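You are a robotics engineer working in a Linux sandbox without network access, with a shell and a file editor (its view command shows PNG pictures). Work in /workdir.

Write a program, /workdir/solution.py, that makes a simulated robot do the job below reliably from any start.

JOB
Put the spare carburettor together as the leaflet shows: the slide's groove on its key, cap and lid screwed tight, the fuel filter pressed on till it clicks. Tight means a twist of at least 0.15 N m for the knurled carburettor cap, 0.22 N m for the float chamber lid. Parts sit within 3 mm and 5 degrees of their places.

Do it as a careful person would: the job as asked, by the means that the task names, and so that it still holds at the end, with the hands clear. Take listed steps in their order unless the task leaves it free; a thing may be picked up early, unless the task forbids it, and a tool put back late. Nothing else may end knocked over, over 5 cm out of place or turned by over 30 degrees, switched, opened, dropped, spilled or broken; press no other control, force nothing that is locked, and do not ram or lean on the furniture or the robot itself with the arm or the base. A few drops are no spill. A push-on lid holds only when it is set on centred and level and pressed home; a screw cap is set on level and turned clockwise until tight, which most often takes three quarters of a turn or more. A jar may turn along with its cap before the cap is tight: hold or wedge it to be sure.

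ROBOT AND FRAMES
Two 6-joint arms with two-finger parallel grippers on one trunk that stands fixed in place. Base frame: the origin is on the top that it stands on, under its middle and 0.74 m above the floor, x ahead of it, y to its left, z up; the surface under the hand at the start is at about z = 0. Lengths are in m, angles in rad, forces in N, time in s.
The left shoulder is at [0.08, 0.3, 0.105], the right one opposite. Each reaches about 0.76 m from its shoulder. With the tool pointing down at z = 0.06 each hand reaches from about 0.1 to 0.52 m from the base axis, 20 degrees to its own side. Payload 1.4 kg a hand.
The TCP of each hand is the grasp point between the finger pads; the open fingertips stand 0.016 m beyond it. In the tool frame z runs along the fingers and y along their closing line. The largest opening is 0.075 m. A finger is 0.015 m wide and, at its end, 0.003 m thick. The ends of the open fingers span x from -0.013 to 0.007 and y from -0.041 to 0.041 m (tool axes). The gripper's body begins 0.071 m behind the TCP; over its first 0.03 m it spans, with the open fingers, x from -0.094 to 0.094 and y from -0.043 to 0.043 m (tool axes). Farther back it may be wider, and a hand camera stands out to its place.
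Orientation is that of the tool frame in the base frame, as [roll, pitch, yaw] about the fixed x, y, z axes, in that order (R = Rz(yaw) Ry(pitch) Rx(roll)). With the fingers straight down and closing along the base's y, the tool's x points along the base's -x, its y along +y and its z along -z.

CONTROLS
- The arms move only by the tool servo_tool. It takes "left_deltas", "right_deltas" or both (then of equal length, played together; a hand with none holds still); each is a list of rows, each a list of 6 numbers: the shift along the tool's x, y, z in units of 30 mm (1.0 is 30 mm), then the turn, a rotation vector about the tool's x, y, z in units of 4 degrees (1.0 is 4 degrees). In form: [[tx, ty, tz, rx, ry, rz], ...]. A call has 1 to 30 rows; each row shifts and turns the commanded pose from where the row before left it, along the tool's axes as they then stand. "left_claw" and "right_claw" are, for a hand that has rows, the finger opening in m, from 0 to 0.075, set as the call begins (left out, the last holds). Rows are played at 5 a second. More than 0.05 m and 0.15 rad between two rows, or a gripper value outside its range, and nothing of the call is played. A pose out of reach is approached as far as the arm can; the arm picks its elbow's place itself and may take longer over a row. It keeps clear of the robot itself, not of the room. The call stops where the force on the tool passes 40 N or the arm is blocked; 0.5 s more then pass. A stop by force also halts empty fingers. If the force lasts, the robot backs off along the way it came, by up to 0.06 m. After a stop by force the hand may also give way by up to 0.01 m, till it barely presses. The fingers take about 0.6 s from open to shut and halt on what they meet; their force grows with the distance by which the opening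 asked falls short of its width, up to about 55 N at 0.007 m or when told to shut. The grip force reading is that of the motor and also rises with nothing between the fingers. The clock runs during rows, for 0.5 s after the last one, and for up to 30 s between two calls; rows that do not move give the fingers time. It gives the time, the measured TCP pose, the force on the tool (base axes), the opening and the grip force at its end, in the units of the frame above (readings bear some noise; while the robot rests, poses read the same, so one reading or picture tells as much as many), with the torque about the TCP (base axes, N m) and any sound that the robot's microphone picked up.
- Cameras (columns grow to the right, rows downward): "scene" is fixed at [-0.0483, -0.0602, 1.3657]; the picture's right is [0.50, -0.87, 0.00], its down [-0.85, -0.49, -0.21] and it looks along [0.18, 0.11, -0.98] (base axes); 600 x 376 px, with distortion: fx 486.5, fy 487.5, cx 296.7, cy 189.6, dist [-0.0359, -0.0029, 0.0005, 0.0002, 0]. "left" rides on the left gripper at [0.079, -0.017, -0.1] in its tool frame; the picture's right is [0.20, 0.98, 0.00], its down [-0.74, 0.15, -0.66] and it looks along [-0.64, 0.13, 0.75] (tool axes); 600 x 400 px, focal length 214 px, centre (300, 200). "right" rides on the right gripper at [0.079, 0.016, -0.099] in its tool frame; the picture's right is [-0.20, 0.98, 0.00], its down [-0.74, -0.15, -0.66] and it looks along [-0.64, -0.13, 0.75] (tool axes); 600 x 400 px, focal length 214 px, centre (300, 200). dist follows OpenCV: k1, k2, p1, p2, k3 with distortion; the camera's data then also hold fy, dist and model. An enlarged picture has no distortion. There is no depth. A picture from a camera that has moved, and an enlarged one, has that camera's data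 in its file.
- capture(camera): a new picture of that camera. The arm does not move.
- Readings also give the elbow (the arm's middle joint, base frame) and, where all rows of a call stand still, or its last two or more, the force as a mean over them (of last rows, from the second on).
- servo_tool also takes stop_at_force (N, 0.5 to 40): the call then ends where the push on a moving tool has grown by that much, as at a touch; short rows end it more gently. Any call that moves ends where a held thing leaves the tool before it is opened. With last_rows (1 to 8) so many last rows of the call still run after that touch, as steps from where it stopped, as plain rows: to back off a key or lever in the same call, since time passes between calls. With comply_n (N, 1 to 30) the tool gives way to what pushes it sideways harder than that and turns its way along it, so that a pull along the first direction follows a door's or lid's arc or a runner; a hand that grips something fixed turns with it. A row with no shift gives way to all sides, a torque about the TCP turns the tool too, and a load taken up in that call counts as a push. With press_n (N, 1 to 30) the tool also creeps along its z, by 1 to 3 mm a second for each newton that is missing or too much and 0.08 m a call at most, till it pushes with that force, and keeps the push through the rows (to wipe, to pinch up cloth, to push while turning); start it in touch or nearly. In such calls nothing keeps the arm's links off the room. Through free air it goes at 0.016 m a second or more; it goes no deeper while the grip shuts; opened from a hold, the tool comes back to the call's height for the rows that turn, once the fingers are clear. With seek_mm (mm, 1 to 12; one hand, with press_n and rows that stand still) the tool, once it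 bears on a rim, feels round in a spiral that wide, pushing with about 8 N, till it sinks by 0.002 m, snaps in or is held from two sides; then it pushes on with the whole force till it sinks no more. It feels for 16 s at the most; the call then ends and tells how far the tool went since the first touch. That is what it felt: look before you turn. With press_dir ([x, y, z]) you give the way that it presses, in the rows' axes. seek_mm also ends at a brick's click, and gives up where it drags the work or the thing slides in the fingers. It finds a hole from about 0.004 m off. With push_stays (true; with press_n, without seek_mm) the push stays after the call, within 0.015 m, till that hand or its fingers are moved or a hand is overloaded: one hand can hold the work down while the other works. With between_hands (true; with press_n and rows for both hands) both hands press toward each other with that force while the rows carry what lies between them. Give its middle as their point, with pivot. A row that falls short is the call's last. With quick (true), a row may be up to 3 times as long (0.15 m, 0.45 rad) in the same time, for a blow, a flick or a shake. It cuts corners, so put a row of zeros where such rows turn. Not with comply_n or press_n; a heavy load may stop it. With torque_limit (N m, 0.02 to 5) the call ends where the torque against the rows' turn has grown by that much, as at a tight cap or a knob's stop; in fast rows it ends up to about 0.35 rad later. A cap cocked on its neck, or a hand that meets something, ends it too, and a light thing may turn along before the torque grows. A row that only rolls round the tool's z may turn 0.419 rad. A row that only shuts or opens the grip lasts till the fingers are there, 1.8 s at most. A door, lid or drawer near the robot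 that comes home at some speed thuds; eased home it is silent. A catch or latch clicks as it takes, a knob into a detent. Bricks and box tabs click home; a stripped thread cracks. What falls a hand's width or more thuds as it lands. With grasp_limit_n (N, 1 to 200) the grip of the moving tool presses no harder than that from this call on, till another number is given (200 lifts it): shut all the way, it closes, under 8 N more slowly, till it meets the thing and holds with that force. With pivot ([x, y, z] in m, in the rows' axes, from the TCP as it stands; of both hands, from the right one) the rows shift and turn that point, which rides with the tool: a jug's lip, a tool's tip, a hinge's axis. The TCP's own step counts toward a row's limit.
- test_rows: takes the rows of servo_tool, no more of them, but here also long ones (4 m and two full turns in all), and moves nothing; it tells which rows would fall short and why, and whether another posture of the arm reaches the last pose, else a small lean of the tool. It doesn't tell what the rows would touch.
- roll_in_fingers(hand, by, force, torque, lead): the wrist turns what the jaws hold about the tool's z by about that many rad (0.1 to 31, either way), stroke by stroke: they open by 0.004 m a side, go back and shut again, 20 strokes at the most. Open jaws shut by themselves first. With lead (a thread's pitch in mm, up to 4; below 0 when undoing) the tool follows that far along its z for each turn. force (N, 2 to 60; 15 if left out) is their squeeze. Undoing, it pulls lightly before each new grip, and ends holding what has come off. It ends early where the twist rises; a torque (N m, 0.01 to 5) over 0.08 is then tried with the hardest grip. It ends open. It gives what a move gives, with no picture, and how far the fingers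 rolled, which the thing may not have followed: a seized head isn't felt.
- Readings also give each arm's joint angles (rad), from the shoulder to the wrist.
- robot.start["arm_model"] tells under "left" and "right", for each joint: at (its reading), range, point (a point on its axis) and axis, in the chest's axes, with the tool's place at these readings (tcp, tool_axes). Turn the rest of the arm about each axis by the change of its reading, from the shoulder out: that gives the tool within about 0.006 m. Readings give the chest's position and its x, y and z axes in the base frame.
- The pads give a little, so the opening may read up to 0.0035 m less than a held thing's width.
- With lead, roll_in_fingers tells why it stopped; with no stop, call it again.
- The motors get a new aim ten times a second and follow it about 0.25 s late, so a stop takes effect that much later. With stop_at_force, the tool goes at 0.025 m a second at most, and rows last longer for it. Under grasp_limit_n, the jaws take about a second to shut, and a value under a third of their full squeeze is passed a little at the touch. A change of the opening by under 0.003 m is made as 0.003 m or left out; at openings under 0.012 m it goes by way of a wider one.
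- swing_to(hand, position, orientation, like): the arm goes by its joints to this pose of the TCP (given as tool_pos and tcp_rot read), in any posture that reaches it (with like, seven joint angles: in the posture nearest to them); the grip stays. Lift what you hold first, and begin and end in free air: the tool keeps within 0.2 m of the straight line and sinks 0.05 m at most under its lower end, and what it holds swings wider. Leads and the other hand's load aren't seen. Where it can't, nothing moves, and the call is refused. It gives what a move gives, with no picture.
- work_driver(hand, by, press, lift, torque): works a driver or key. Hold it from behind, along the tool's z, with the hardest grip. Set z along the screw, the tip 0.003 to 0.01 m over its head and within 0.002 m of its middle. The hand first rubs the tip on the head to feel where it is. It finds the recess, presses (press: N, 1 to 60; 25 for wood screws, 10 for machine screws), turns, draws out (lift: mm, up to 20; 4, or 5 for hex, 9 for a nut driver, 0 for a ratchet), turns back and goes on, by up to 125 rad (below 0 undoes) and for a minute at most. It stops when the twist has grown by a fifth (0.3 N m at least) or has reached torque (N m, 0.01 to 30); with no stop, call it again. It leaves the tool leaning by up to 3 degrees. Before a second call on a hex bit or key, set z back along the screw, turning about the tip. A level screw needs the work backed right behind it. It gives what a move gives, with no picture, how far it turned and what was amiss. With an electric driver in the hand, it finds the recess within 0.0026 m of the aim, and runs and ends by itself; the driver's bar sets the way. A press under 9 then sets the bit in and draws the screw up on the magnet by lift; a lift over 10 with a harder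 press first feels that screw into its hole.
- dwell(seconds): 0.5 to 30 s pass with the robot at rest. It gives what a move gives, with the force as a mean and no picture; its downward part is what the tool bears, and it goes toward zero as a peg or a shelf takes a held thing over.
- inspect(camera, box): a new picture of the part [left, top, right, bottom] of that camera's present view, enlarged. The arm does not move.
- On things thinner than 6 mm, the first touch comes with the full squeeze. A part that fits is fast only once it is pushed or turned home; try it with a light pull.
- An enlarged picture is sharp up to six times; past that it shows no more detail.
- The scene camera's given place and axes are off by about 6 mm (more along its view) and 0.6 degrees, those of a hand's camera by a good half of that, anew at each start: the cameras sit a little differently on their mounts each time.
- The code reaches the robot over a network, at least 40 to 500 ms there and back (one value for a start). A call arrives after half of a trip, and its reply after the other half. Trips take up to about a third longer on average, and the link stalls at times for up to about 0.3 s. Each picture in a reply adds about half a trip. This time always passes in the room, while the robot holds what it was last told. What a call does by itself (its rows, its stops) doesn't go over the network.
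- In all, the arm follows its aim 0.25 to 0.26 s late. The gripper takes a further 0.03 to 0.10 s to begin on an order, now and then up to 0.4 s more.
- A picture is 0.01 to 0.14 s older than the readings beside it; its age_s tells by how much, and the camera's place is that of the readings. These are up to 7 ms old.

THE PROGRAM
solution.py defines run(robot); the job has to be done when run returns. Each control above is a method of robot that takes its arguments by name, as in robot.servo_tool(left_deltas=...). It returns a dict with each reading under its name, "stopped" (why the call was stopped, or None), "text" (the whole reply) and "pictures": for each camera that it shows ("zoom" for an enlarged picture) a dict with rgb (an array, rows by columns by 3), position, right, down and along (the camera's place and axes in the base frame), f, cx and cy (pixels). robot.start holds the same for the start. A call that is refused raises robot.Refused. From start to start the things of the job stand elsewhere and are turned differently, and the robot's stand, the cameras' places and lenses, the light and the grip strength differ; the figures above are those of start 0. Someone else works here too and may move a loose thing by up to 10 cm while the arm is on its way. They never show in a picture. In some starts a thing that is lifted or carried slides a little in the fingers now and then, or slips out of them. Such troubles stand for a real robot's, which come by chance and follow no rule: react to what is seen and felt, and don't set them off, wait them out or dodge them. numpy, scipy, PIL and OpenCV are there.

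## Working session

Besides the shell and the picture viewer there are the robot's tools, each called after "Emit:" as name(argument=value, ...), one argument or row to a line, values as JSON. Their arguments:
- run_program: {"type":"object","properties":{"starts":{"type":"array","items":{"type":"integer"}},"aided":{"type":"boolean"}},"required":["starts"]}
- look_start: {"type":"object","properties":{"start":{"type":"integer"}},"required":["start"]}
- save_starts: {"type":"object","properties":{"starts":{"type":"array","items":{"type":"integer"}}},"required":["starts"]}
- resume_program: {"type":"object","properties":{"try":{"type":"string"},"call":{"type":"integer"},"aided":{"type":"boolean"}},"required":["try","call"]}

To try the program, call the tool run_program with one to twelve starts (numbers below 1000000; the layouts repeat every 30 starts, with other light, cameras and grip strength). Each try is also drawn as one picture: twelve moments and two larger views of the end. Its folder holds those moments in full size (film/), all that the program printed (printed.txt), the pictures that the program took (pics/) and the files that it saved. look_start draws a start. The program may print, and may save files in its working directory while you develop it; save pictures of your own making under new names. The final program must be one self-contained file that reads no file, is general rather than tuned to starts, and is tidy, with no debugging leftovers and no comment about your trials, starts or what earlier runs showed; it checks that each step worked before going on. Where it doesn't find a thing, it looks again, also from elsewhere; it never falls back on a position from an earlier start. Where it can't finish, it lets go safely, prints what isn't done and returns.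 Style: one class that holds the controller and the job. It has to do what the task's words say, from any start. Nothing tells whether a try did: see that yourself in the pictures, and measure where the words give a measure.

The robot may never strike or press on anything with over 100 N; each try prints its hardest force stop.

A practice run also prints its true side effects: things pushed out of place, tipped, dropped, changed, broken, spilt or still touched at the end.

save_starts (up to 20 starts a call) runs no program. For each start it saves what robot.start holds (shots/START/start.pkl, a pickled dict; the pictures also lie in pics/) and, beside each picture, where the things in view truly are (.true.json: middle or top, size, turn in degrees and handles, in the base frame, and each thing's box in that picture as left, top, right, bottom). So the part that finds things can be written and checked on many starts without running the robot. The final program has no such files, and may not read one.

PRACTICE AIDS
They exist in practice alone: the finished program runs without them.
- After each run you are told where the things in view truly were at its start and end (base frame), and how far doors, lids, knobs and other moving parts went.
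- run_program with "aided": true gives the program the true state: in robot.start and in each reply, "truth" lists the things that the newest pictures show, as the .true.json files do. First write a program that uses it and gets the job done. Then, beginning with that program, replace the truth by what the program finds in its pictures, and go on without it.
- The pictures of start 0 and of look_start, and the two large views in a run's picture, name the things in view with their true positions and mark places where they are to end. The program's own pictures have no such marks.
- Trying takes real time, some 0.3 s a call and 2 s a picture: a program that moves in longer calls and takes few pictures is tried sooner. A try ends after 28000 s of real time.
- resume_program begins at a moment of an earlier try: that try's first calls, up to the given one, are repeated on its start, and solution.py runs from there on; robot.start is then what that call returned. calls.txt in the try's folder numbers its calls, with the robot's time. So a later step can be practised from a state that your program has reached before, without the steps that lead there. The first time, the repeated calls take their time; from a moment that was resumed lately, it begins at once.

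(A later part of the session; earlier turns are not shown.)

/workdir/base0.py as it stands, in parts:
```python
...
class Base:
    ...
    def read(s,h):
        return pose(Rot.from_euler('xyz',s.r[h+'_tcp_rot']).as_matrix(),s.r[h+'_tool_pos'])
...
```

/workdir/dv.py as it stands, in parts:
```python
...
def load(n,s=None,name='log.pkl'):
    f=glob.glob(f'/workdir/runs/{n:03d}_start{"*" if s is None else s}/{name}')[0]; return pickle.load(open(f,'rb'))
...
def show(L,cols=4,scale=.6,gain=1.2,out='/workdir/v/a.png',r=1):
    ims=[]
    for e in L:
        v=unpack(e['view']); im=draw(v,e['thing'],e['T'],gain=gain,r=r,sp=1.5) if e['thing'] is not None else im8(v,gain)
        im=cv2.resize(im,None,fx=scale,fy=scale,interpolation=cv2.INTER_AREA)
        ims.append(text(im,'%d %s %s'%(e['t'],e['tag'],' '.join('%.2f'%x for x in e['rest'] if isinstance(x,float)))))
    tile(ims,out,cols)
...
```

```bash
cd /workdir && cat > lg.sh <<'E'
#!/bin/bash
# lg.sh RUN START PART [head]
awk -v p="======= $3" '/^=======/{on=($0==p)} on' /workdir/runs/$(printf %03d $1)_start$2/out.txt | grep -v -E " (settle|scores|wide|survey)" | cut -c1-${W:-190} | head -${4:-60}
E
chmod +x lg.sh; for s in 4 5 6 7; do grep -E "CHECKPOINT|CHECK FAILED" runs/026_start$s/out.txt | tr '\n' ' '; echo; done; for s in 4 5 6 7; do ./lg.sh 26 $s washer 30; done
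```

```text
CHECKPOINT prepare 87 CHECKPOINT slide 135 CHECKPOINT needle 187 CHECK FAILED spring 72.56088409126433 CHECKPOINT spring 231 CHECKPOINT cap 338 CHECKPOINT float 390 CHECKPOINT washer 428 CHECKPOINT lid 561 
CHECKPOINT prepare 105 CHECKPOINT slide 156 CHECKPOINT needle 210 CHECK FAILED spring 69.25199408287794 CHECKPOINT spring 253 CHECKPOINT cap 357 CHECKPOINT float 404 CHECKPOINT washer 440 
CHECKPOINT prepare 93 CHECKPOINT slide 143 CHECKPOINT needle 228 CHECKPOINT spring 272 CHECKPOINT cap 459 CHECKPOINT float 512 CHECKPOINT washer 548 CHECKPOINT lid 708 
CHECKPOINT prepare 93 CHECKPOINT slide 141 CHECKPOINT needle 193 CHECKPOINT spring 238 CHECKPOINT cap 337 CHECKPOINT float 390 CHECKPOINT washer 426 
======= washer
  738 #395 spot 0.76 washer [ 278.93 -279.29   18.  ] 1.25
  738 #395 plan washer right [0. 0.] 13.00 0.17 0.33 None
  745 #398 lying washer 0.72 [-0.48 -0.28 -0.29 -0.56 -0.59  0.22]
  747 #400 lying washer 0.69 [ 0.4   0.2  -0.24 -0.35 -0.05  0.41]
  754 #403 grip 50.00 7.30
  756 #405 held washer 0.64 [ 0.07 -0.36  0.  ] [-0.08 -0.15  0.16] 50.00 6.90
  756 #405 seat ease 0.50 66
  765 #408 body 0.56 [-0.55 -1.04 -0.6  -0.02 -0.04  0.05]
  765 #409 held washer 0.64 [-0.06  0.25 -0.  ] [ 0.08  0.01 -0.03] 50.00 6.40
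  771 #413 body 0.54 [ 0.26 -1.28 -0.49 -0.01 -0.03  0.04]
  771 #414 held washer 0.63 [-0.04  0.1  -0.  ] [ 0.02 -0.   -0.05] 50.00 6.70
  781 #422 sunk [-1.47 -1.21 -0.46 -0.08 -0.31  0.33]
  781 #423 held washer 0.78 [ 0.1   0.25 -0.  ] [ 0.16 -0.02 -0.22] 50.00 6.50
  781 #423 inserted [-0.2  -0.61  0.55] 66
  788 #427 body 0.52 [ 0.17 -1.34 -0.94 -0.08 -0.02 -0.2 ]
  788 #428 site washer 0.81 [ 0.07 -0.79  0.19  0.2  -0.14 -0.  ]
   TRUE washer [  0. -33.  63.] yaw 86.0 tilt 0 [0.062, 0.064] {}
CHECKPOINT washer 428
======= washer
  804 #407 spot 0.70 washer [ 227.55 -318.6    18.  ] 1.22
  804 #407 plan washer right [0. 0.] 14.50 0.37 0.25 None
  815 #410 lying washer 0.70 [ 2.21  0.45 -1.26 -1.38  0.04  1.05]
  820 #414 lying washer 0.68 [-0.44  0.4   0.33 -0.19  0.11  0.06]
  828 #418 grip 50.50 7.20
  831 #420 held washer 0.68 [-0.22 -0.26 -0.01] [ 0.46 -0.09  0.57] 50.50 6.90
  831 #420 seat ease 0.88 66
  839 #422 body 0.53 [-1.3  -0.75 -0.49  0.05 -0.02 -0.1 ]
  839 #423 held washer 0.62 [-0.18 -0.36 -0.01] [-0.08 -0.01  0.15] 50.50 6.70
  842 #425 body 0.50 [-1.28 -0.97 -0.57  0.06 -0.04 -0.13]
  842 #426 held washer 0.64 [-0.42  0.42 -0.02] [-0.   -0.08 -0.1 ] 50.50 7.80
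  853 #434 sunk [-0.74  0.23  0.49 -0.28  0.06  0.82]
  853 #435 held washer 0.76 [-0.03 -0.05 -0.2 ] [-0.07 -0.    0.17] 50.50 6.80
  853 #435 inserted [-0.01 -1.06  0.64] 66
  860 #439 body 0.50 [-0.1  -0.68 -0.22 -0.02 -0.06 -0.37]
  860 #440 site washer 0.80 [-0.39  0.04  1.   -0.31  1.72  0.01]
   TRUE washer [  0. -32.  63.] yaw -133.0 tilt 0 [0.062, 0.064] {}
CHECKPOINT washer 440
======= washer
 1022 #515 spot 0.79 washer [ 304.99 -269.83   18.  ] 2.13
 1022 #515 plan washer right [0. 0.] 13.00 0.31 0.31 None
 1033 #518 lying washer 0.68 [-0.22  2.64 -0.96 -1.3  -0.58  0.86]
 1036 #520 lying washer 0.68 [-0.16  0.27 -0.32 -0.43  0.02  0.64]
 1043 #523 grip 50.50 7.70
 1046 #525 held washer 0.64 [-0.01 -0.26 -0.  ] [-0.4  -0.14 -0.15] 50.50 6.90
 1046 #525 seat ease 0.73 66
 1056 #528 body 0.55 [-0.25 -1.81 -0.1  -0.   -0.09  0.01]
 1056 #529 held washer 0.65 [-0.14  0.25 -0.  ] [0.03 0.   0.11] 50.50 7.80
 1063 #533 body 0.51 [-0.75 -1.54 -0.4  -0.   -0.07 -0.04]
 1063 #534 held washer 0.63 [ 0.05  0.17 -0.  ] [ 0.05 -0.   -0.11] 50.50 7.50
 1076 #542 sunk [-0.48 -0.2  -0.85 -1.77 -2.1  -1.75]
 1076 #543 held washer 0.94 [-0.75 -3.7  -0.28] [-0.74  0.33  2.46] 50.50 7.30
 1076 #543 inserted [-0.96  1.13 -4.21] 66
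 1084 #547 body 0.51 [ 0.38 -1.6  -0.48 -0.07 -0.01  0.03]
 1084 #548 site washer 0.84 [ 0.17  0.56  0.23 -0.03  0.48 -0.  ]
   TRUE washer [  0. -31.  63.] yaw 69.0 tilt 0 [0.062, 0.064] {}
CHECKPOINT washer 548
======= washer
  702 #393 spot 0.70 washer [ 306.64 -395.18   18.  ] 4.30
  702 #393 plan washer right [20.  0.] 13.00 0.26 0.26 None
  711 #396 lying washer 0.64 [ 1.62  0.39 -0.94  3.58 -1.17 -0.6 ]
  715 #400 lying washer 0.63 [ 0.4  -0.35 -0.18  0.04 -0.38  0.25]
  720 #402 grip 49.00 7.50
  723 #404 held washer 0.66 [ 0.07 -0.04  0.  ] [ 0.23 -0.15  0.15] 49.00 7.60
  723 #404 seat ease 0.77 66
  730 #406 body 0.49 [-0.56 -0.35 -0.41 -0.    0.1  -0.01]
  730 #407 held washer 0.61 [ 0.25 -1.1   0.09] [-0.28 -0.07  0.19] 49.00 7.60
  735 #411 body 0.49 [-0.65 -0.11 -0.36  0.01  0.09  0.14]
  735 #412 held washer 0.62 [-0.05  0.07  0.07] [ 0.05 -0.02 -0.07] 49.00 7.70
  744 #420 sunk [ 0.05 -0.2   0.16  0.11 -0.43 -0.15]
  744 #421 held washer 0.80 [-1.19  1.66  0.03] [ 0.21 -0.04 -0.28] 49.00 7.30
  744 #421 inserted [-0.16 -0.35  0.14] 66
  751 #425 body 0.50 [-0.17 -0.64 -0.01 -0.   -0.02 -0.12]
  751 #426 site washer 0.92 [ 0.09 -0.02 -0.12 -0.28  0.64 -0.  ]
   TRUE washer [  0. -32.  63.] yaw -166.0 tilt 0 [0.062, 0.064] {}
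CHECKPOINT washer 426
```

```bash
cd /workdir && for r in 025 026; do for d in runs/${r}_start*; do echo $d $(ls $d/pics | wc -l) $(stat -c %y $d/after_prepare.pkl $d/after_lid.pkl $d/log.pkl $d/film.png 2>/dev/null | cut -c9-19 | tr '\n' '|'); done; done; stat -c %y solution.py; ls runs/026_start4; nproc; uptime; df -h /workdir | tail -1; du -sh runs
```

```text
runs/025_start0 134 30 04:18:44|30 04:18:44|01 00:00:00|
runs/025_start1 132 30 04:18:30|30 04:18:30|01 00:00:00|
runs/025_start2 154 30 04:18:59|30 04:18:59|01 00:00:00|
runs/025_start3 206 30 04:20:45|30 04:20:45|01 00:00:00|
runs/025_start4 134 30 04:18:16|30 04:18:16|01 00:00:00|
runs/025_start5 110 30 04:18:13|30 04:18:13|01 00:00:00|
runs/025_start6 158 30 04:19:20|30 04:19:20|01 00:00:00|
runs/025_start7 108 30 04:17:28|30 04:17:28|01 00:00:00|
runs/026_start4 3586 30 07:28:12|30 07:48:30|30 12:43:24|01 00:00:00|
runs/026_start5 282 30 07:28:47|30 07:45:10|01 00:00:00|
runs/026_start6 3642 30 07:28:37|30 07:57:29|30 14:27:01|01 00:00:00|
runs/026_start7 820 30 07:28:14|30 09:10:54|01 00:00:00|
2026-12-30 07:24:40.298900802 +0000
after_cap.pkl
after_float.pkl
after_lid.pkl
after_needle.pkl
after_prepare.pkl
after_slide.pkl
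after_spring.pkl
after_washer.pkl
calls.txt
film
film.png
log.pkl
out.txt
pics
printed.txt
solution.py
2
 14:31:00 up 14:22,  0 users,  load average: 0.08, 0.06, 0.01
/dev/vda        252G  6.2G   76G   8% /
4.2G	runs
```

```bash
cd /workdir && sed -n '412,422p' runs/026_start5/calls.txt | cut -c1-250; cat runs/026_start5/printed.txt | tail -5; grep -h -i -E "sound|heard|click|crack|thud" runs/026_start*/out.txt | sed 's/.*\[/[/' | sort | uniq -c | sort -rn | head; ./lg.sh 26 4 filter 75 | cut -c1-200
```

```text
412 818.7 s servo_tool
413 820.0 s servo_tool
414 820.2 s inspect
415 821.9 s servo_tool
416 823.2 s servo_tool
417 824.6 s servo_tool
418 827.9 s servo_tool
419 830.6 s servo_tool
420 830.8 s inspect
421 838.7 s servo_tool
422 838.9 s inspect
['slide', 'needle', 'spring', 'cap', 'float', 'washer']
    raise Trouble(f'the {name} does not go in')
<run_path>.Trouble: the lid does not go in
      5 ['heard: snap']
      3 ['heard: snap', 'stops so far: 1, the hardest at 40 N']
======= filter
 1057 #565 spot 0.74 filter [ 312.09 -353.17    8.77] 90.37
 1057 #565 plan filter right [180.  65.] 13.00 -0.96 -0.18 None
 1067 #568 lying filter 0.63 [-0.25  0.04 -0.4  -0.03 -0.28 -0.  ]
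 1072 #572 lying filter 0.66 [-0.27  0.51  0.64  0.22 -0.04  0.  ]
 1078 #576 grip 18.40 55.30
 1081 #578 held filter 0.72 [0.02 0.13 0.33] [ 0.04 -0.24  0.24] 18.40 55.20
 1081 #578 seat ease -0.14 78
 1092 #581 body 0.57 [-1.2  -0.66  0.15 -0.04 -0.01  0.14]
 1092 #582 held filter 0.76 [-0.01  0.1  -0.15] [ 0.17  0.1  -0.15] 18.40 55.10
 1097 #586 body 0.57 [-1.74 -0.03  0.62 -0.03 -0.02  0.43]
 1097 #587 held filter 0.76 [ 0.   -0.01  0.03] [ 0.01 -0.02 -0.03] 18.40 55.00
   z91.0 1104 right tool [  4.69 -41.4  126.53] lag [-0.5   0.04  0.51] F [-1.8, 0.8, 1.5] [-1.44, -0.24, 0.82] T [0.01, 0.03, 0.0] gap 18.4 55.2 []
[]
 1104 #592 press
   TRUE filter [  0. -31. 114.] yaw -59.0 tilt 0 [0.09, 0.139] {}
   z89.5 1105 right tool [  3.59 -41.33 125.03] lag [ 0.59 -0.04  0.51] F [1.3, -1.5, 1.2] [1.78, -0.97, 1.52] T [-0.1, -0.05, 0.05] gap 18.4 55.2 []
[]
   z88.0 1106 right tool [  3.5  -41.33 124.53] lag [ 0.69 -0.02 -0.5 ] F [1.4, -1.6, 3.4] [1.33, -1.69, 2.41] T [-0.15, -0.07, 0.02] gap 18.4 54.6 []
[]
 1106 #595 press
   TRUE filter [  0. -32. 113.] yaw -59.0 tilt 1 [0.088, 0.137] {}
   z86.5 1108 right tool [  3.69 -41.52 124.34] lag [ 0.48  0.2  -1.81] F [1.1, -1.4, 2.0] [0.54, -0.74, 2.87] T [-0.17, -0.04, -0.03] gap 18.4 55.0 []
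[]
   z85.0 1109 right tool [  3.79 -41.72 123.94] lag [ 0.37  0.42 -2.91] F [0.2, -0.8, 2.7] [0.02, -1.08, 3.59] T [-0.14, 0.0, -0.06] gap 18.4 54.8 []
[]
 1109 #598 press
   TRUE filter [  0. -32. 112.] yaw -59.0 tilt 0 [0.088, 0.137] {}
   z83.5 1111 right tool [  3.69 -41.81 123.26] lag [ 0.46  0.54 -3.72] F [-0.5, -2.5, 4.0] [0.16, -1.44, 4.0] T [-0.15, -0.05, 0.01] gap 18.4 55.3 []
[]
   z82.0 1112 right tool [  3.79 -41.9  123.26] lag [ 0.36  0.66 -5.23] F [0.8, -1.3, 4.1] [0.5, -1.51, 3.8] T [-0.16, -0.02, 0.04] gap 18.4 54.6 []
[]
 1112 #601 press
   TRUE filter [  0. -32. 112.] yaw -59.0 tilt 0 [0.087, 0.137] {}
   z80.5 1114 right tool [  3.9  -41.98 122.47] lag [ 0.25  0.78 -5.93] F [0.9, -1.6, 4.4] [0.52, -2.26, 4.89] T [-0.18, 0.0, -0.02] gap 18.4 54.5 []
[]
   z79.0 1115 right tool [  3.99 -42.08 122.19] lag [ 0.14  0.9  -7.14] F [0.4, -2.0, 5.2] [0.26, -2.5, 4.52] T [-0.2, -0.01, -0.02] gap 18.4 54.7 []
[]
 1115 #604 press
   TRUE filter [  0. -32. 111.] yaw -60.0 tilt 1 [0.087, 0.136] {}
   z77.5 1116 right tool [  3.79 -42.08 121.69] lag [ 0.34  0.92 -8.14] F [0.6, -3.4, 5.0] [1.22, -4.48, 5.96] T [-0.22, -0.04, 0.01] gap 18.4 55.1 []
[]
   z76.0 1118 right tool [  3.89 -42.36 121.49] lag [ 0.23  1.24 -9.45] F [1.5, -3.2, 4.7] [0.9, -3.21, 5.67] T [-0.16, -0.01, 0.01] gap 18.4 55.0 []
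[]
 1118 #607 press
   TRUE filter [  0. -32. 111.] yaw -60.0 tilt 2 [0.086, 0.136] {}
   z74.5 1119 right tool [  3.8  -42.46 120.6 ] lag [  0.32   1.36 -10.06] F [0.6, -4.4, 6.9] [1.12, -5.49, 6.88] T [-0.24, -0.03, 0.01] gap 18.4 55.1 []
[]
   z73.0 1120 right tool [  4.09 -42.75 120.33] lag [  0.02   1.68 -11.26] F [1.7, -3.9, 6.7] [1.53, -4.44, 6.51] T [-0.19, 0.03, 0.01] gap 18.4 55.2 []
[]
 1120 #610 press
   TRUE filter [  0. -33. 110.] yaw -60.0 tilt 2 [0.085, 0.135] {}
   z71.5 1122 right tool [  4.08 -42.64 119.73] lag [  0.01   1.6  -12.17] F [1.1, -4.3, 6.0] [1.11, -4.88, 7.56] T [-0.2, -0.01, 0.03] gap 18.4 55.3 []
[]
 1123 #612 blocked 12.44 [-8.39 -3.62]
 1123 #613 held filter 0.76 [-0.   -1.15 -0.06] [-0.28  0.03 -0.52] 18.40 55.00
 1123 #613 inserted [ 0.39 -0.94  8.78] 78
 1126 #615 body 0.58 [ 0.18 -1.08  0.67 -0.03 -0.01  0.11]
 1126 #616 held filter 0.78 [-0.    0.06 -0.02] [0.03 0.01 0.01] 18.40 55.00
 1129 #618 body 0.57 [-0.42 -1.28  0.22 -0.01 -0.02 -0.11]
 1129 #619 held filter 0.78 [ 0.   -0.01  0.04] [-0.02 -0.04  0.03] 18.40 54.60
   z91.0 1134 right tool [  5.11 -43.22 126.25] lag [ 0.53 -0.24  0.16] F [1.4, 1.1, 0.3] [2.5, 0.41, 0.56] T [0.01, 0.0, 0.01] gap 18.4 54.3 []
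[]
 1134 #623 press
   TRUE filter [  0. -33. 114.] yaw -60.0 tilt 1 [0.09, 0.139] {}
   z89.5 1136 right tool [  5.41 -43.33 125.36] lag [ 0.22 -0.12 -0.45] F [0.0, -0.5, 1.0] [-1.36, -0.86, 1.4] T [-0.06, 0.0, -0.02] gap 18.4 54.9 []
[]
   z88.0 1137 right tool [  5.03 -43.24 124.55] lag [ 0.61 -0.2  -1.15] F [1.3, -0.5, 1.5] [1.5, 0.03, 1.28] T [-0.1, 0.0, 0.0] gap 18.4 55.0 []
[]
 1137 #626 press
   TRUE filter [  0. -32. 113.] yaw -59.0 tilt 1 [0.088, 0.138] {}
   z86.5 1139 right tool [  5.82 -43.73 123.68] lag [-0.19  0.32 -1.76] F [-2.2, -1.1, 2.0] [-2.92, -0.89, 2.94] T [-0.07, -0.06, 0.0] gap 18.4 55.3 []
[]
   z85.0 1140 right tool [  5.12 -43.52 123.47] lag [ 0.5   0.14 -3.07] F [0.2, -0.5, 2.9] [0.03, -0.62, 3.56] T [-0.09, -0.02, 0.01] gap 18.4 55.0 []
[]
```

```bash
cd /workdir && grep -n -i "heard" runs/026_start*/out.txt | cut -c1-260; python3 - <<'E'
import re
for s in (4,5,6,7):
    L=open(f'/workdir/runs/026_start{s}/out.txt').read().split('\n')
    for l in L:
        if l.startswith('=======') : print(s,l[8:],end=': ')
        if (' sunk ' in l or ' blocked ' in l) and int(l.split('#')[1].split()[0])<600: print(l[6:200])
E
```

```text
runs/026_start6/out.txt:833:   z71.5 1861 right tool [-11.77 -33.68 106.37] lag [-0.79  0.81 -7.52] F [-1.3, -5.3, 14.1] [-1.24, -4.4, 14.22] T [-0.42, -0.03, -0.03] gap 18.6 58.0 ['heard: snap']
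runs/026_start6/out.txt:834:['heard: snap']
runs/026_start6/out.txt:1415:   z76.0 2436 right tool [-13.36 -32.96 106.85] lag [-0.82 -0.26 -3.66] F [1.6, -4.5, 18.5] [2.32, -3.93, 18.93] T [-1.14, 0.01, 0.03] gap 18.5 57.6 ['heard: snap']
runs/026_start6/out.txt:1416:['heard: snap', 'stops so far: 1, the hardest at 40 N']
runs/026_start6/out.txt:1517:   z76.0 2522 right tool [-11.52 -31.6  106.09] lag [-0.25  0.22 -4.51] F [2.7, -6.2, 24.7] [3.15, -5.68, 26.9] T [-1.34, -0.07, 0.06] gap 18.6 57.5 ['heard: snap']
runs/026_start6/out.txt:1518:['heard: snap', 'stops so far: 1, the hardest at 40 N']
runs/026_start6/out.txt:1899:   z71.5 2962 right tool [-11.89 -32.96 107.89] lag [-0.67  1.13 -9.55] F [-2.5, -4.7, 16.1] [-2.8, -5.19, 15.72] T [-0.34, -0.06, 0.09] gap 18.5 58.0 ['heard: snap']
runs/026_start6/out.txt:1900:['heard: snap', 'stops so far: 1, the hardest at 40 N']
4 slide: #129 sunk [-0.14  0.39  0.72  1.05  0.08  0.52  0.35  0.55  1.08  0.32  0.65  0.38  0.71  1.04  0.57  0.8   0.83]
4 needle: #181 sunk [-0.22  0.98  1.25  0.55  0.85  1.44  1.11  0.81  0.6   1.23  0.82  1.33  1.09  1.68  1.16  0.65  1.44  1.72  1.55  0.83  1.29  1.57  1.36  1.25]
4 spring: #225 sunk [ 0.19  0.53  0.48  0.43  0.96  0.02  0.84  0.89  0.53 -0.03  0.41  0.92  1.17]
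4 cap: #265 sunk [0.92 0.93 0.65 0.83 1.51 2.53 2.79]
4 float: #384 sunk [-0.39  0.3   0.54  1.69  1.77  1.13  0.63  0.78  1.39  1.28  1.51  1.37  1.52  2.17  1.58  2.05  2.2   2.45  1.8 ]
4 washer: #422 sunk [-1.47 -1.21 -0.46 -0.08 -0.31  0.33]
4 lid: #460 sunk [-0.14  0.02 -0.22  0.45  0.08  1.05]
4 filter: 5 slide: #150 sunk [-0.86  0.67  0.1   0.14  0.17 -0.73 -0.08  0.38  0.7  -0.07  0.46  1.08  0.32  0.46  0.61  0.42  1.16]
5 needle: #204 sunk [-0.04 -0.35 -0.37  0.23 -0.49 -0.4  -0.38 -0.31 -0.83 -0.04  0.26 -0.98 -0.7  -0.19 -0.61 -0.63 -0.94 -0.15 -0.95 -0.66 -1.08 -0.09 -0.5  -0.41]
5 spring: #247 sunk [-0.21  0.53 -0.07  0.29 -0.37 -0.15  0.25 -0.45 -0.31 -0.87 -0.53 -0.09 -0.15]
5 cap: #284 sunk [0.56 1.57 1.26 0.66 0.9  0.64 0.34]
5 float: #398 sunk [ 0.1   0.65  0.73  0.42  0.51  0.67  0.86  0.71 -0.2   0.69  0.81  0.86  0.94  0.99  1.03  1.19  1.28  1.52  1.86]
5 washer: #434 sunk [-0.74  0.23  0.49 -0.28  0.06  0.82]
5 lid: Traceback (most recent call last):
  File "<stdin>", line 6, in <module>
IndexError: list index out of range
```

```bash
cd /workdir && ./lg.sh 26 6 cap 130 | grep -v -E " (body|lying|held) " | cut -c1-175 | tail -62
```

```text
======= cap
  563 #275 spot 0.59 cap [403.13 336.2   20.9 ] 0.74
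  563 #275 plan cap left [ 10. -10.] 14.50 -0.15 -0.02 None
  588 #286 grip 34.30 16.20
  590 #288 seat ease 0.63 86
  622 #305 sunk [-0.35  0.04  0.45  0.34  1.03  1.98  1.23]
  622 #306 inserted [ 0.2  -1.34  1.34] 86
  627 #308 strokes left [285. 195.]
   stroke 644 left tool [ -0.77  30.42 105.68] lag [ 1.05 -0.82 -0.39] F [0.8, -1.1, 2.4] None T [-0.15, -0.05, 0.02] gap 33.5 57.8 []
  646 #317 turned 89.28 85.75 False
   stroke 660 left tool [ -0.12  30.75 104.17] lag [ 0.83 -0.8   0.85] F [1.0, -1.2, 2.9] None T [-0.19, -0.07, 0.01] gap 33.5 58.5 []
  662 #325 turned 178.97 85.50 False
   stroke 675 left tool [ -0.79  30.13 104.74] lag [ 0.8  -0.28  0.02] F [1.2, -0.9, 0.9] None T [-0.14, -0.05, 0.04] gap 33.5 58.1 []
  677 #332 turned 267.72 85.26 False
   stroke 688 left tool [ -0.42  30.34 104.43] lag [ 0.76 -0.47  0.07] F [1.7, -3.1, 2.8] None T [-0.25, -0.08, 0.01] gap 33.5 58.0 []
  690 #338 turned 356.78 85.01 False
   stroke 705 left tool [  0.46  30.65 104.76] lag [-0.06 -0.48 -0.39] F [0.8, -2.0, 0.8] None T [-0.27, -0.16, 0.07] gap 33.5 58.0 []
  706 #346 turned 445.94 84.76 False
   stroke 721 left tool [  0.32  31.27 104.46] lag [ 0.15 -1.27 -0.33] F [1.3, -3.9, 0.6] None T [0.21, 0.02, 0.04] gap 33.5 57.9 []
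  723 #354 turned 535.69 84.51 False
   stroke 737 left tool [ -0.53  30.14 103.1 ] lag [ 1.15 -0.28  0.62] F [1.3, -1.9, 1.5] None T [-0.18, -0.04, 0.02] gap 33.5 58.5 []
  739 #362 turned 625.37 84.26 False
   stroke 754 left tool [ -0.5   30.04 103.59] lag [ 1.1  -0.01 -0.04] F [2.4, -3.0, 1.7] None T [-0.01, 0.13, 0.03] gap 33.5 57.4 []
  756 #370 turned 715.15 84.01 False
   stroke 770 left tool [ -1.53  30.34 102.92] lag [ 2.1  -0.31  0.22] F [0.2, -0.4, 0.5] None T [-0.31, -0.19, 0.06] gap 33.5 57.5 []
  772 #378 turned 804.21 83.77 False
   stroke 786 left tool [  0.19  30.57 103.05] lag [ 0.53 -0.49  0.07] F [2.3, -2.2, 1.3] None T [0.01, 0.01, 0.02] gap 33.5 58.0 []
  788 #386 turned 894.07 83.52 False
   stroke 801 left tool [ -0.09  30.77 102.46] lag [ 0.71 -0.54  0.32] F [1.1, -0.7, 0.8] None T [-0.28, -0.17, 0.08] gap 33.5 58.4 []
  803 #393 turned 983.35 83.27 False
   stroke 818 left tool [ -0.62  30.25 102.74] lag [ 1.29 -0.44 -0.23] F [2.5, -2.5, -0.1] None T [0.19, 0.12, 0.1] gap 33.5 57.7 []
  820 #401 turned 1072.58 83.02 False
   ! servo_tool stopped in row 6 (left hand): the torque grew by the amount asked; the commanded pose is now the measured one []
   stroke 834 left tool [ -0.95  29.74 103.43] lag [0. 0. 0.] F [-1.3, 4.4, -0.3] None T [-0.09, 0.05, -0.1] gap 33.5 57.8 []
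   tighten 836 left tool [ -0.87  29.63 103.3 ] lag [ 1.54  0.45 -0.76] F [-3.7, 2.9, -0.2] [-3.9, 3.1, 0.37] T [-0.13, -0.26, 0.18] gap 33.5 57.8 []
  837 #410 turned 1112.37 83 False
   ! servo_tool stopped in row 3 (left hand): the torque grew by the amount asked; the commanded pose is now the measured one []
   stroke 849 left tool [ -0.17  29.49 102.02] lag [0. 0. 0.] F [-2.0, 4.2, 0.2] None T [-0.07, 0.16, -0.11] gap 33.2 58.2 []
   tighten 850 left tool [ -0.84  28.95 102.45] lag [1.56 1.09 0.06] F [-0.5, 2.6, -0.1] [-1.1, 3.02, 0.46] T [-0.06, -0.14, 0.2] gap 33.2 58.3 []
  852 #419 turned 1121.35 83 False
   ! servo_tool stopped in row 3 (left hand): the torque grew by the amount asked; the commanded pose is now the measured one []
   stroke 861 left tool [ -0.33  30.66 102.78] lag [0. 0. 0.] F [-1.4, 3.7, -0.3] None T [-0.08, 0.28, -0.16] gap 33.8 58.2 []
   tighten 863 left tool [ -0.91  29.92 103.11] lag [ 1.16  0.41 -0.58] F [-2.8, 3.1, 0.3] [-1.72, 3.1, -0.09] T [0.0, -0.22, 0.11] gap 33.7 58.3 []
  865 #427 turned 1124.83 83 False
   ! servo_tool stopped in row 2 (left hand): the torque grew by the amount asked; the commanded pose is now the measured one []
   stroke 875 left tool [ -0.23  29.77 102.55] lag [0. 0. 0.] F [-2.2, 3.3, -0.4] None T [-0.1, 0.12, -0.13] gap 33.9 58.2 []
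   tighten 877 left tool [ -0.66  29.35 102.56] lag [1.31 0.85 0.03] F [1.1, -2.4, 1.6] [0.85, -2.09, 1.78] T [0.08, -0.01, 0.16] gap 33.9 58.0 []
  878 #436 turned 1127.62 83 False
   ! servo_tool stopped in row 3 (left hand): the torque grew by the amount asked; the commanded pose is now the measured one []
   stroke 889 left tool [ -0.13  30.27 102.82] lag [0. 0. 0.] F [-2.9, 4.6, -0.6] None T [-0.05, 0.0, -0.23] gap 33.8 58.0 []
   tighten 890 left tool [ -1.    29.23 102.68] lag [ 1.75  0.92 -0.18] F [-1.1, 0.5, -0.7] [-0.79, 0.98, -0.39] T [-0.05, -0.27, 0.15] gap 33.8 58.2 []
  892 #445 turned 1131.09 83 False
   ! servo_tool stopped in row 2 (left hand): the torque grew by the amount asked; the commanded pose is now the measured one []
   stroke 902 left tool [  0.29  29.29 102.81] lag [0. 0. 0.] F [-2.8, 4.0, 0.6] None T [-0.07, 0.18, -0.16] gap 33.4 57.9 []
   tighten 904 left tool [ -0.54  28.14 102.8 ] lag [ 1.28  2.21 -0.17] F [3.5, -3.1, 2.6] [4.57, -3.72, 2.96] T [0.03, 0.26, 0.26] gap 33.4 58.5 []
   tighten 905 left tool [ -0.77  28.11 102.75] lag [ 1.51  2.26 -0.1 ] F [3.7, -2.3, 2.5] [3.88, -2.5, 3.01] T [-0.15, 0.16, 0.39] gap 33.4 58.0 []
  907 #455 turned 1133.08 83 True
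  913 #459 site cap 0.67 [ 0.17 -0.14 -1.52  0.34  0.62 -0.  ]
   TRUE cap [ 0. 30. 96.] yaw 91.0 tilt 0 [0.083, 0.109] {}
CHECKPOINT cap 459
```

```bash
cd /workdir && ./lg.sh 26 5 lid 24 | cut -c1-150; echo; ./lg.sh 26 4 lid 200 | grep -E "stroke|tighten|turned|site|plan|servo" | tail -22 | cut -c1-165;  echo; ./lg.sh 26 7 lid 130 | grep -v -E " (body|lying|held) " | cut -c1-165 | head -50
```

```text
======= lid
  874 #444 spot 0.65 lid [ 130.02 -386.16   11.86] 0.32
  874 #444 plan lid right [10.  5.] 13.00 0.18 0.03 None
  883 #447 lying lid 0.03 [ 8.71  8.83  0.24  0.32 -0.21  0.47]
  892 #452 spot 0.70 lid [  97.74 -462.68   15.  ] 0.50
   ! servo_tool stopped in row 11 (right hand): the arm was blocked; the commanded pose is now the measured one []
   ! servo_tool stopped in row 7 (right hand): the arm was blocked (forearm on something outside); the commanded pose is now the measured one []
   ! servo_tool stopped in row 5 (right hand): the arm was blocked (forearm on something outside); the commanded pose is now the measured one []
   ! servo_tool stopped in row 10 (right hand): the arm was blocked (forearm on something outside); the commanded pose is now the measured one []
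  906 #459 spot 0.58 lid [  98.08 -462.7    13.86] 1.07
  906 #459 plan lid right [280.   0.] 13.00 0.52 0.28 None
   ! servo_tool stopped in row 5 (right hand): the arm was blocked; the commanded pose is now the measured one []
   ! servo_tool stopped in row 3 (right hand): the arm was blocked; the commanded pose is now the measured one []
   ! servo_tool stopped in row 2 (right hand): the arm was blocked; the commanded pose is now the measured one []
   ! servo_tool stopped in row 10 (right hand): the arm was blocked; the commanded pose is now the measured one []
   ! servo_tool stopped in row 9 (right hand): the arm was blocked; the commanded pose is now the measured one []
  924 #468 spot 0.57 lid [  97.8  -463.87   14.45] 0.95
  924 #468 plan lid right [280.   0.] 13.00 0.52 0.29 None
   ! servo_tool stopped in row 4 (right hand): the arm was blocked; the commanded pose is now the measured one []
  935 #473 spot 0.60 lid [  97.73 -464.05   14.48] 1.24
  935 #473 plan lid right [290.   0.] 14.50 0.34 0.18 None
   ! servo_tool stopped in row 17 (right hand): the arm was blocked (forearm on something outside); the commanded pose is now the measured one []
   ! servo_tool stopped in row 11 (right hand): the arm was blocked; the commanded pose is now the measured one []
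  951 #479 spot 0.52 lid [  97.86 -462.97   12.92] 3.70

   ! servo_tool stopped in row 3 (left hand): the torque grew by the amount asked; the commanded pose is now the measured one []
   stroke 991 left tool [  0.62 -30.75  84.02] lag [0. 0. 0.] F [3.0, -4.3, 2.9] None T [0.59, 0.12, -0.35] gap 49.7 54.8 []
   tighten 992 left tool [  0.51 -30.67  83.39] lag [-0.84  0.41 -0.56] F [-3.5, 4.2, 1.4] [-0.09, -0.63, 4.1] T [-0.24, -0.19, 0.16] gap 49.7 54.7 []
  994 #523 turned 1082.69 63.30 False
   ! servo_tool stopped in row 2 (left hand): the torque grew by the amount asked; the commanded pose is now the measured one []
   stroke 1002 left tool [ -0.59 -30.81  82.45] lag [0. 0. 0.] F [3.5, -3.2, 2.4] None T [0.44, 0.16, -0.39] gap 49.7 54.5 []
   tighten 1004 left tool [ -1.35 -31.36  82.63] lag [0.89 0.64 0.18] F [0.8, 0.3, -0.5] [-0.37, 1.54, 0.17] T [-0.12, 0.07, 0.12] gap 49.7 54.9 []
 1005 #532 turned 1085.49 63.30 False
   ! servo_tool stopped in row 2 (left hand): the torque grew by the amount asked; the commanded pose is now the measured one []
   stroke 1012 left tool [ -0.31 -30.71  83.14] lag [0. 0. 0.] F [4.1, -4.2, 3.6] None T [0.57, 0.1, -0.38] gap 49.7 54.4 []
   tighten 1014 left tool [ -1.55 -31.47  82.87] lag [1.12 1.34 0.  ] F [-2.4, 3.0, 0.1] [-2.86, 2.79, 0.23] T [-0.37, -0.15, 0.17] gap 49.7 54.2 []
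 1015 #540 turned 1087.22 63.30 False
   ! servo_tool stopped in row 2 (left hand): the torque grew by the amount asked; the commanded pose is now the measured one []
   stroke 1024 left tool [  0.18 -31.16  84.18] lag [0. 0. 0.] F [4.0, -2.7, 2.6] None T [0.42, 0.13, -0.26] gap 49.7 55.0 []
   tighten 1025 left tool [ -0.5  -31.2   83.89] lag [ 0.09  0.98 -1.19] F [1.2, -2.0, 1.4] [2.11, -2.29, 3.34] T [0.29, 0.14, 0.22] gap 49.7 55.1 []
 1027 #549 turned 1088.66 63.30 False
   ! servo_tool stopped in row 2 (left hand): the torque grew by the amount asked; the commanded pose is now the measured one []
   stroke 1032 left tool [ -0.82 -31.13  83.03] lag [0. 0. 0.] F [4.2, -3.4, 2.4] None T [0.39, 0.13, -0.18] gap 49.7 55.0 []
   tighten 1034 left tool [ -0.81 -31.13  82.7 ] lag [0.87 0.94 0.13] F [-3.7, 2.7, -0.2] [-4.55, 3.69, 0.08] T [-0.45, -0.16, 0.37] gap 49.7 54.2 []
   tighten 1035 left tool [ -1.16 -31.71  83.01] lag [ 1.2   1.46 -0.16] F [-3.0, 4.8, 0.1] [-3.95, 5.25, 0.02] T [-0.49, -0.03, 0.73] gap 49.7 54.6 []
 1037 #557 turned 1089.35 63.30 True
 1042 #561 site lid 0.63 [-0.66 -0.03  0.96 -0.79  0.3   0.  ]

======= lid
  762 #429 spot 0.63 lid [ 192.18 -300.66   13.02] 0.26
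  762 #429 plan lid right [80.  0.] 14.50 0.08 0.12 None
  769 #433 spot 0.60 lid [ 191.06 -301.01   12.03] 0.55
  769 #433 plan lid right [310.   0.] 14.50 0.02 0.07 None
  787 #443 grip 49.40 19.00
  790 #445 seat ease 0.70 66
  790 #445 NO WAY
  811 #457 spot 0.63 lid [ 190.91 -300.8    13.45] 0.25
  811 #457 plan lid right [50.  0.] 14.50 0.07 0.11 None
  819 #461 spot 0.60 lid [ 191.05 -301.15   12.06] 0.23
  819 #461 plan lid right [310.   0.] 14.50 0.09 0.13 None
  838 #472 grip 49.40 19.50
  840 #474 seat ease 0.69 66
  859 #488 sunk [ 0.28  0.25 -0.48 -0.42  0.74  1.8 ]
  859 #489 inserted [-0.28 -0.2   1.19] 66
  864 #491 strokes right [ 10. -80.]
   stroke 877 right tool [ -0.2  -32.57  85.14] lag [ 0.09 -0.65  0.19] F [0.9, 1.5, 0.0] None T [0.06, -0.16, 0.04] gap 49.8 49.7 []
  878 #498 turned 89.13 65.75 False
   stroke 891 right tool [ -0.31 -32.37  85.11] lag [-0.62 -0.1   0.06] F [2.9, 1.3, 1.1] None T [-0.16, 0.34, 0.08] gap 49.8 49.8 []
  893 #506 turned 178.93 65.50 False
   stroke 904 right tool [ -0.81 -32.35  85.04] lag [ 0.34 -0.13 -0.2 ] F [2.2, 0.7, 0.3] None T [-0.08, -0.09, 0.07] gap 49.8 49.9 []
  906 #514 turned 268.52 65.25 False
   stroke 916 right tool [ -0.61 -31.76  84.24] lag [-0.22 -0.56  0.36] F [2.4, 1.1, 0.3] None T [0.06, 0.06, 0.08] gap 49.8 49.6 []
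  917 #520 turned 357.82 65.01 False
   stroke 927 right tool [ -0.51 -32.36  84.31] lag [-0.26  0.08  0.01] F [3.2, 2.3, 0.3] None T [-0.15, 0.38, 0.09] gap 49.8 50.1 []
  928 #526 turned 447.02 64.76 False
   stroke 940 right tool [ -0.71 -32.07  84.15] lag [-0.11 -0.4  -0.04] F [0.0, -0.2, -0.3] None T [0.08, -0.24, 0.06] gap 49.8 49.9 []
  942 #534 turned 536.20 64.51 False
   stroke 953 right tool [ -0.41 -32.56  84.02] lag [-0.   -0.03 -0.19] F [0.3, -0.3, 1.0] None T [0.13, -0.44, 0.05] gap 49.8 50.4 []
  954 #541 turned 625.29 64.26 False
   stroke 965 right tool [ -1.02 -32.24  84.03] lag [ 0.06 -0.12 -0.43] F [5.2, 3.3, -0.1] None T [-0.14, 0.18, 0.1] gap 49.8 49.5 []
  967 #548 turned 715.06 64.01 False
   stroke 979 right tool [ -0.5  -31.88  82.93] lag [-0.29 -0.33  0.42] F [3.1, 1.4, 0.5] None T [-0.11, 0.17, 0.12] gap 49.8 50.0 []
  980 #556 turned 804.25 63.77 False
   stroke 992 right tool [ -0.19 -32.68  83.95] lag [-0.41  0.21 -0.83] F [0.8, 1.1, -0.3] None T [0.13, -0.29, 0.07] gap 49.8 50.0 []
  994 #564 turned 893.43 63.52 False
   stroke 1006 right tool [ -0.81 -31.75  82.38] lag [ 0.07 -0.6   0.45] F [0.7, -0.6, -1.1] None T [0.15, -0.41, 0.02] gap 49.8 50.2 []
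 1008 #572 turned 982.76 63.30 False
   stroke 1020 right tool [ -1.02 -31.87  83.32] lag [ 0.4  -0.27 -0.45] F [1.6, 0.2, 1.0] None T [0.05, -0.11, 0.17] gap 49.8 50.5 []
 1021 #580 turned 1071.43 63.30 False
   ! servo_tool stopped in row 3 (right hand): the torque grew by the amount asked; the commanded pose is now the measured one []
   stroke 1031 right tool [ -0.91 -32.37  83.2 ] lag [0. 0. 0.] F [-3.3, -2.1, 0.3] None T [0.32, -0.1, -0.35] gap 49.8 50.7 []
   tighten 1032 right tool [ -0.2  -33.49  83.32] lag [-0.34  1.04 -0.44] F [2.0, 2.6, 1.6] [0.38, 1.26, 0.73] T [-0.46, 0.1, 0.21] gap 49.8 49.7 []
 1034 #589 turned 1082.17 63.30 False
   ! servo_tool stopped in row 2 (right hand): the torque grew by the amount asked; the commanded pose is now the measured one []
   stroke 1039 right tool [ -0.31 -32.56  83.09] lag [0. 0. 0.] F [-3.0, -2.5, -0.3] None T [0.17, -0.03, -0.39] gap 49.8 50.2 []
   tighten 1040 right tool [  0.4  -33.48  83.11] lag [-0.85  0.77 -0.22] F [2.0, 2.3, 1.8] [2.83, 3.32, 1.95] T [-0.28, 0.01, 0.13] gap 49.8 49.9 []
 1042 #596 turned 1084.14 63.30 False
   ! servo_tool stopped in row 2 (right hand): the torque grew by the amount asked; the commanded pose is now the measured one []
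```

```bash
cd /workdir && ./lg.sh 26 7 lid 400 | grep -v -E " (body|held) " | cut -c1-150 | sed -n '66,110p' | grep -v -E "stroke|servo"; python3 - <<'E'
from dv import *
L=load(26,5)['log']; show([e for e in L if e['tag']=='site spring']+[e for e in load(26,4)['log'][:200] if e['tag']=='site spring']+[e for e in L if e['t']>870 and e['t']<910 and e['tag'] in('spot','survey','lying lid')][:6],cols=4,scale=.6)
E
```

```text
   tighten 1040 right tool [  0.4  -33.48  83.11] lag [-0.85  0.77 -0.22] F [2.0, 2.3, 1.8] [2.83, 3.32, 1.95] T [-0.28, 0.01, 0.13] gap 49.8 49.9 []
 1042 #596 turned 1084.14 63.30 False
 1043 #598 lying lid 0.61 [-0.2   0.38  1.18  0.07 -0.57  0.02]
   tighten 1051 right tool [  0.19 -33.36  83.  ] lag [-0.85  1.04 -0.11] F [-1.4, 0.5, 0.7] [0.4, 1.43, 0.43] T [-0.09, -0.05, 0.26] gap 49.0 49.4 []
 1052 #605 turned 1085.82 63.30 False
 1053 #607 lying lid 0.62 [ 0.06  0.    1.11 -0.02 -0.6   0.01]
   tighten 1060 right tool [ -0.52 -32.86  83.28] lag [-0.09  0.55 -0.42] F [-1.6, -2.4, -1.1] [-1.06, -1.06, 0.33] T [0.15, 0.02, 0.15] gap 49.0 49.9
 1061 #613 turned 1088.19 63.30 False
 1062 #615 lying lid 0.61 [-0.3  -0.27  1.36  0.02 -0.55  0.13]
   tighten 1068 right tool [ -0.52 -33.87  83.4 ] lag [-0.38  1.28 -0.52] F [-4.1, -2.8, 0.7] [0.25, 1.27, 1.16] T [0.37, -0.09, 0.14] gap 49.0 49.9 [
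 1069 #620 turned 1090.78 63.30 False
 1070 #622 lying lid 0.61 [ 0.28  0.4   1.26  0.06 -0.59  0.01]
   tighten 1078 right tool [ -1.23 -33.16  83.58] lag [ 0.6   0.98 -0.72] F [0.6, -1.3, 0.6] [0.13, -0.09, -0.11] T [-0.02, 0.07, 0.23] gap 49.0 50.1 
 1079 #629 turned 1093.49 63.30 False
 1080 #631 lying lid 0.60 [ 0.27 -0.07  1.34  0.1  -0.55  0.03]
   tighten 1088 right tool [ -0.6  -33.79  82.3 ] lag [0.26 1.51 0.58] F [0.6, 2.3, 0.1] [2.17, 2.05, -0.39] T [-0.31, 0.12, 0.23] gap 49.0 49.9 []
 1090 #638 turned 1096.03 63.30 False
 1091 #640 lying lid 0.60 [ 0.01 -0.06  1.42  0.02 -0.64  0.03]
   tighten 1098 right tool [ -0.72 -33.76  83.6 ] lag [ 0.37  1.44 -0.73] F [1.8, 5.4, 1.5] [0.85, 4.47, 0.87] T [-0.55, 0.07, 0.27] gap 49.0 49.5 []
 1100 #647 turned 1098.91 63.30 False
 1101 #649 lying lid 0.60 [-0.21 -0.09  1.16 -0.01 -0.66 -0.01]
   tighten 1109 right tool [ -1.83 -32.87  82.38] lag [1.27 0.45 0.47] F [-3.6, -1.7, 0.8] [-3.64, -3.49, 0.09] T [0.13, 0.08, 0.1] gap 49.0 49.5 []
 1111 #656 turned 1102.08 63.30 False
 1112 #658 lying lid 0.60 [ 0.19  0.01  1.14  0.04 -0.64  0.06]
   tighten 1118 right tool [ -0.93 -33.47  83.2 ] lag [ 0.56  1.06 -0.33] F [-2.7, 0.5, 0.4] [-3.12, 0.72, -0.46] T [-0.1, -0.14, 0.18] gap 49.0 49.6 
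 1120 #664 turned 1105.25 63.30 False
 1121 #666 lying lid 0.62 [ 0.11 -0.2   1.32  0.05 -0.71  0.06]
```

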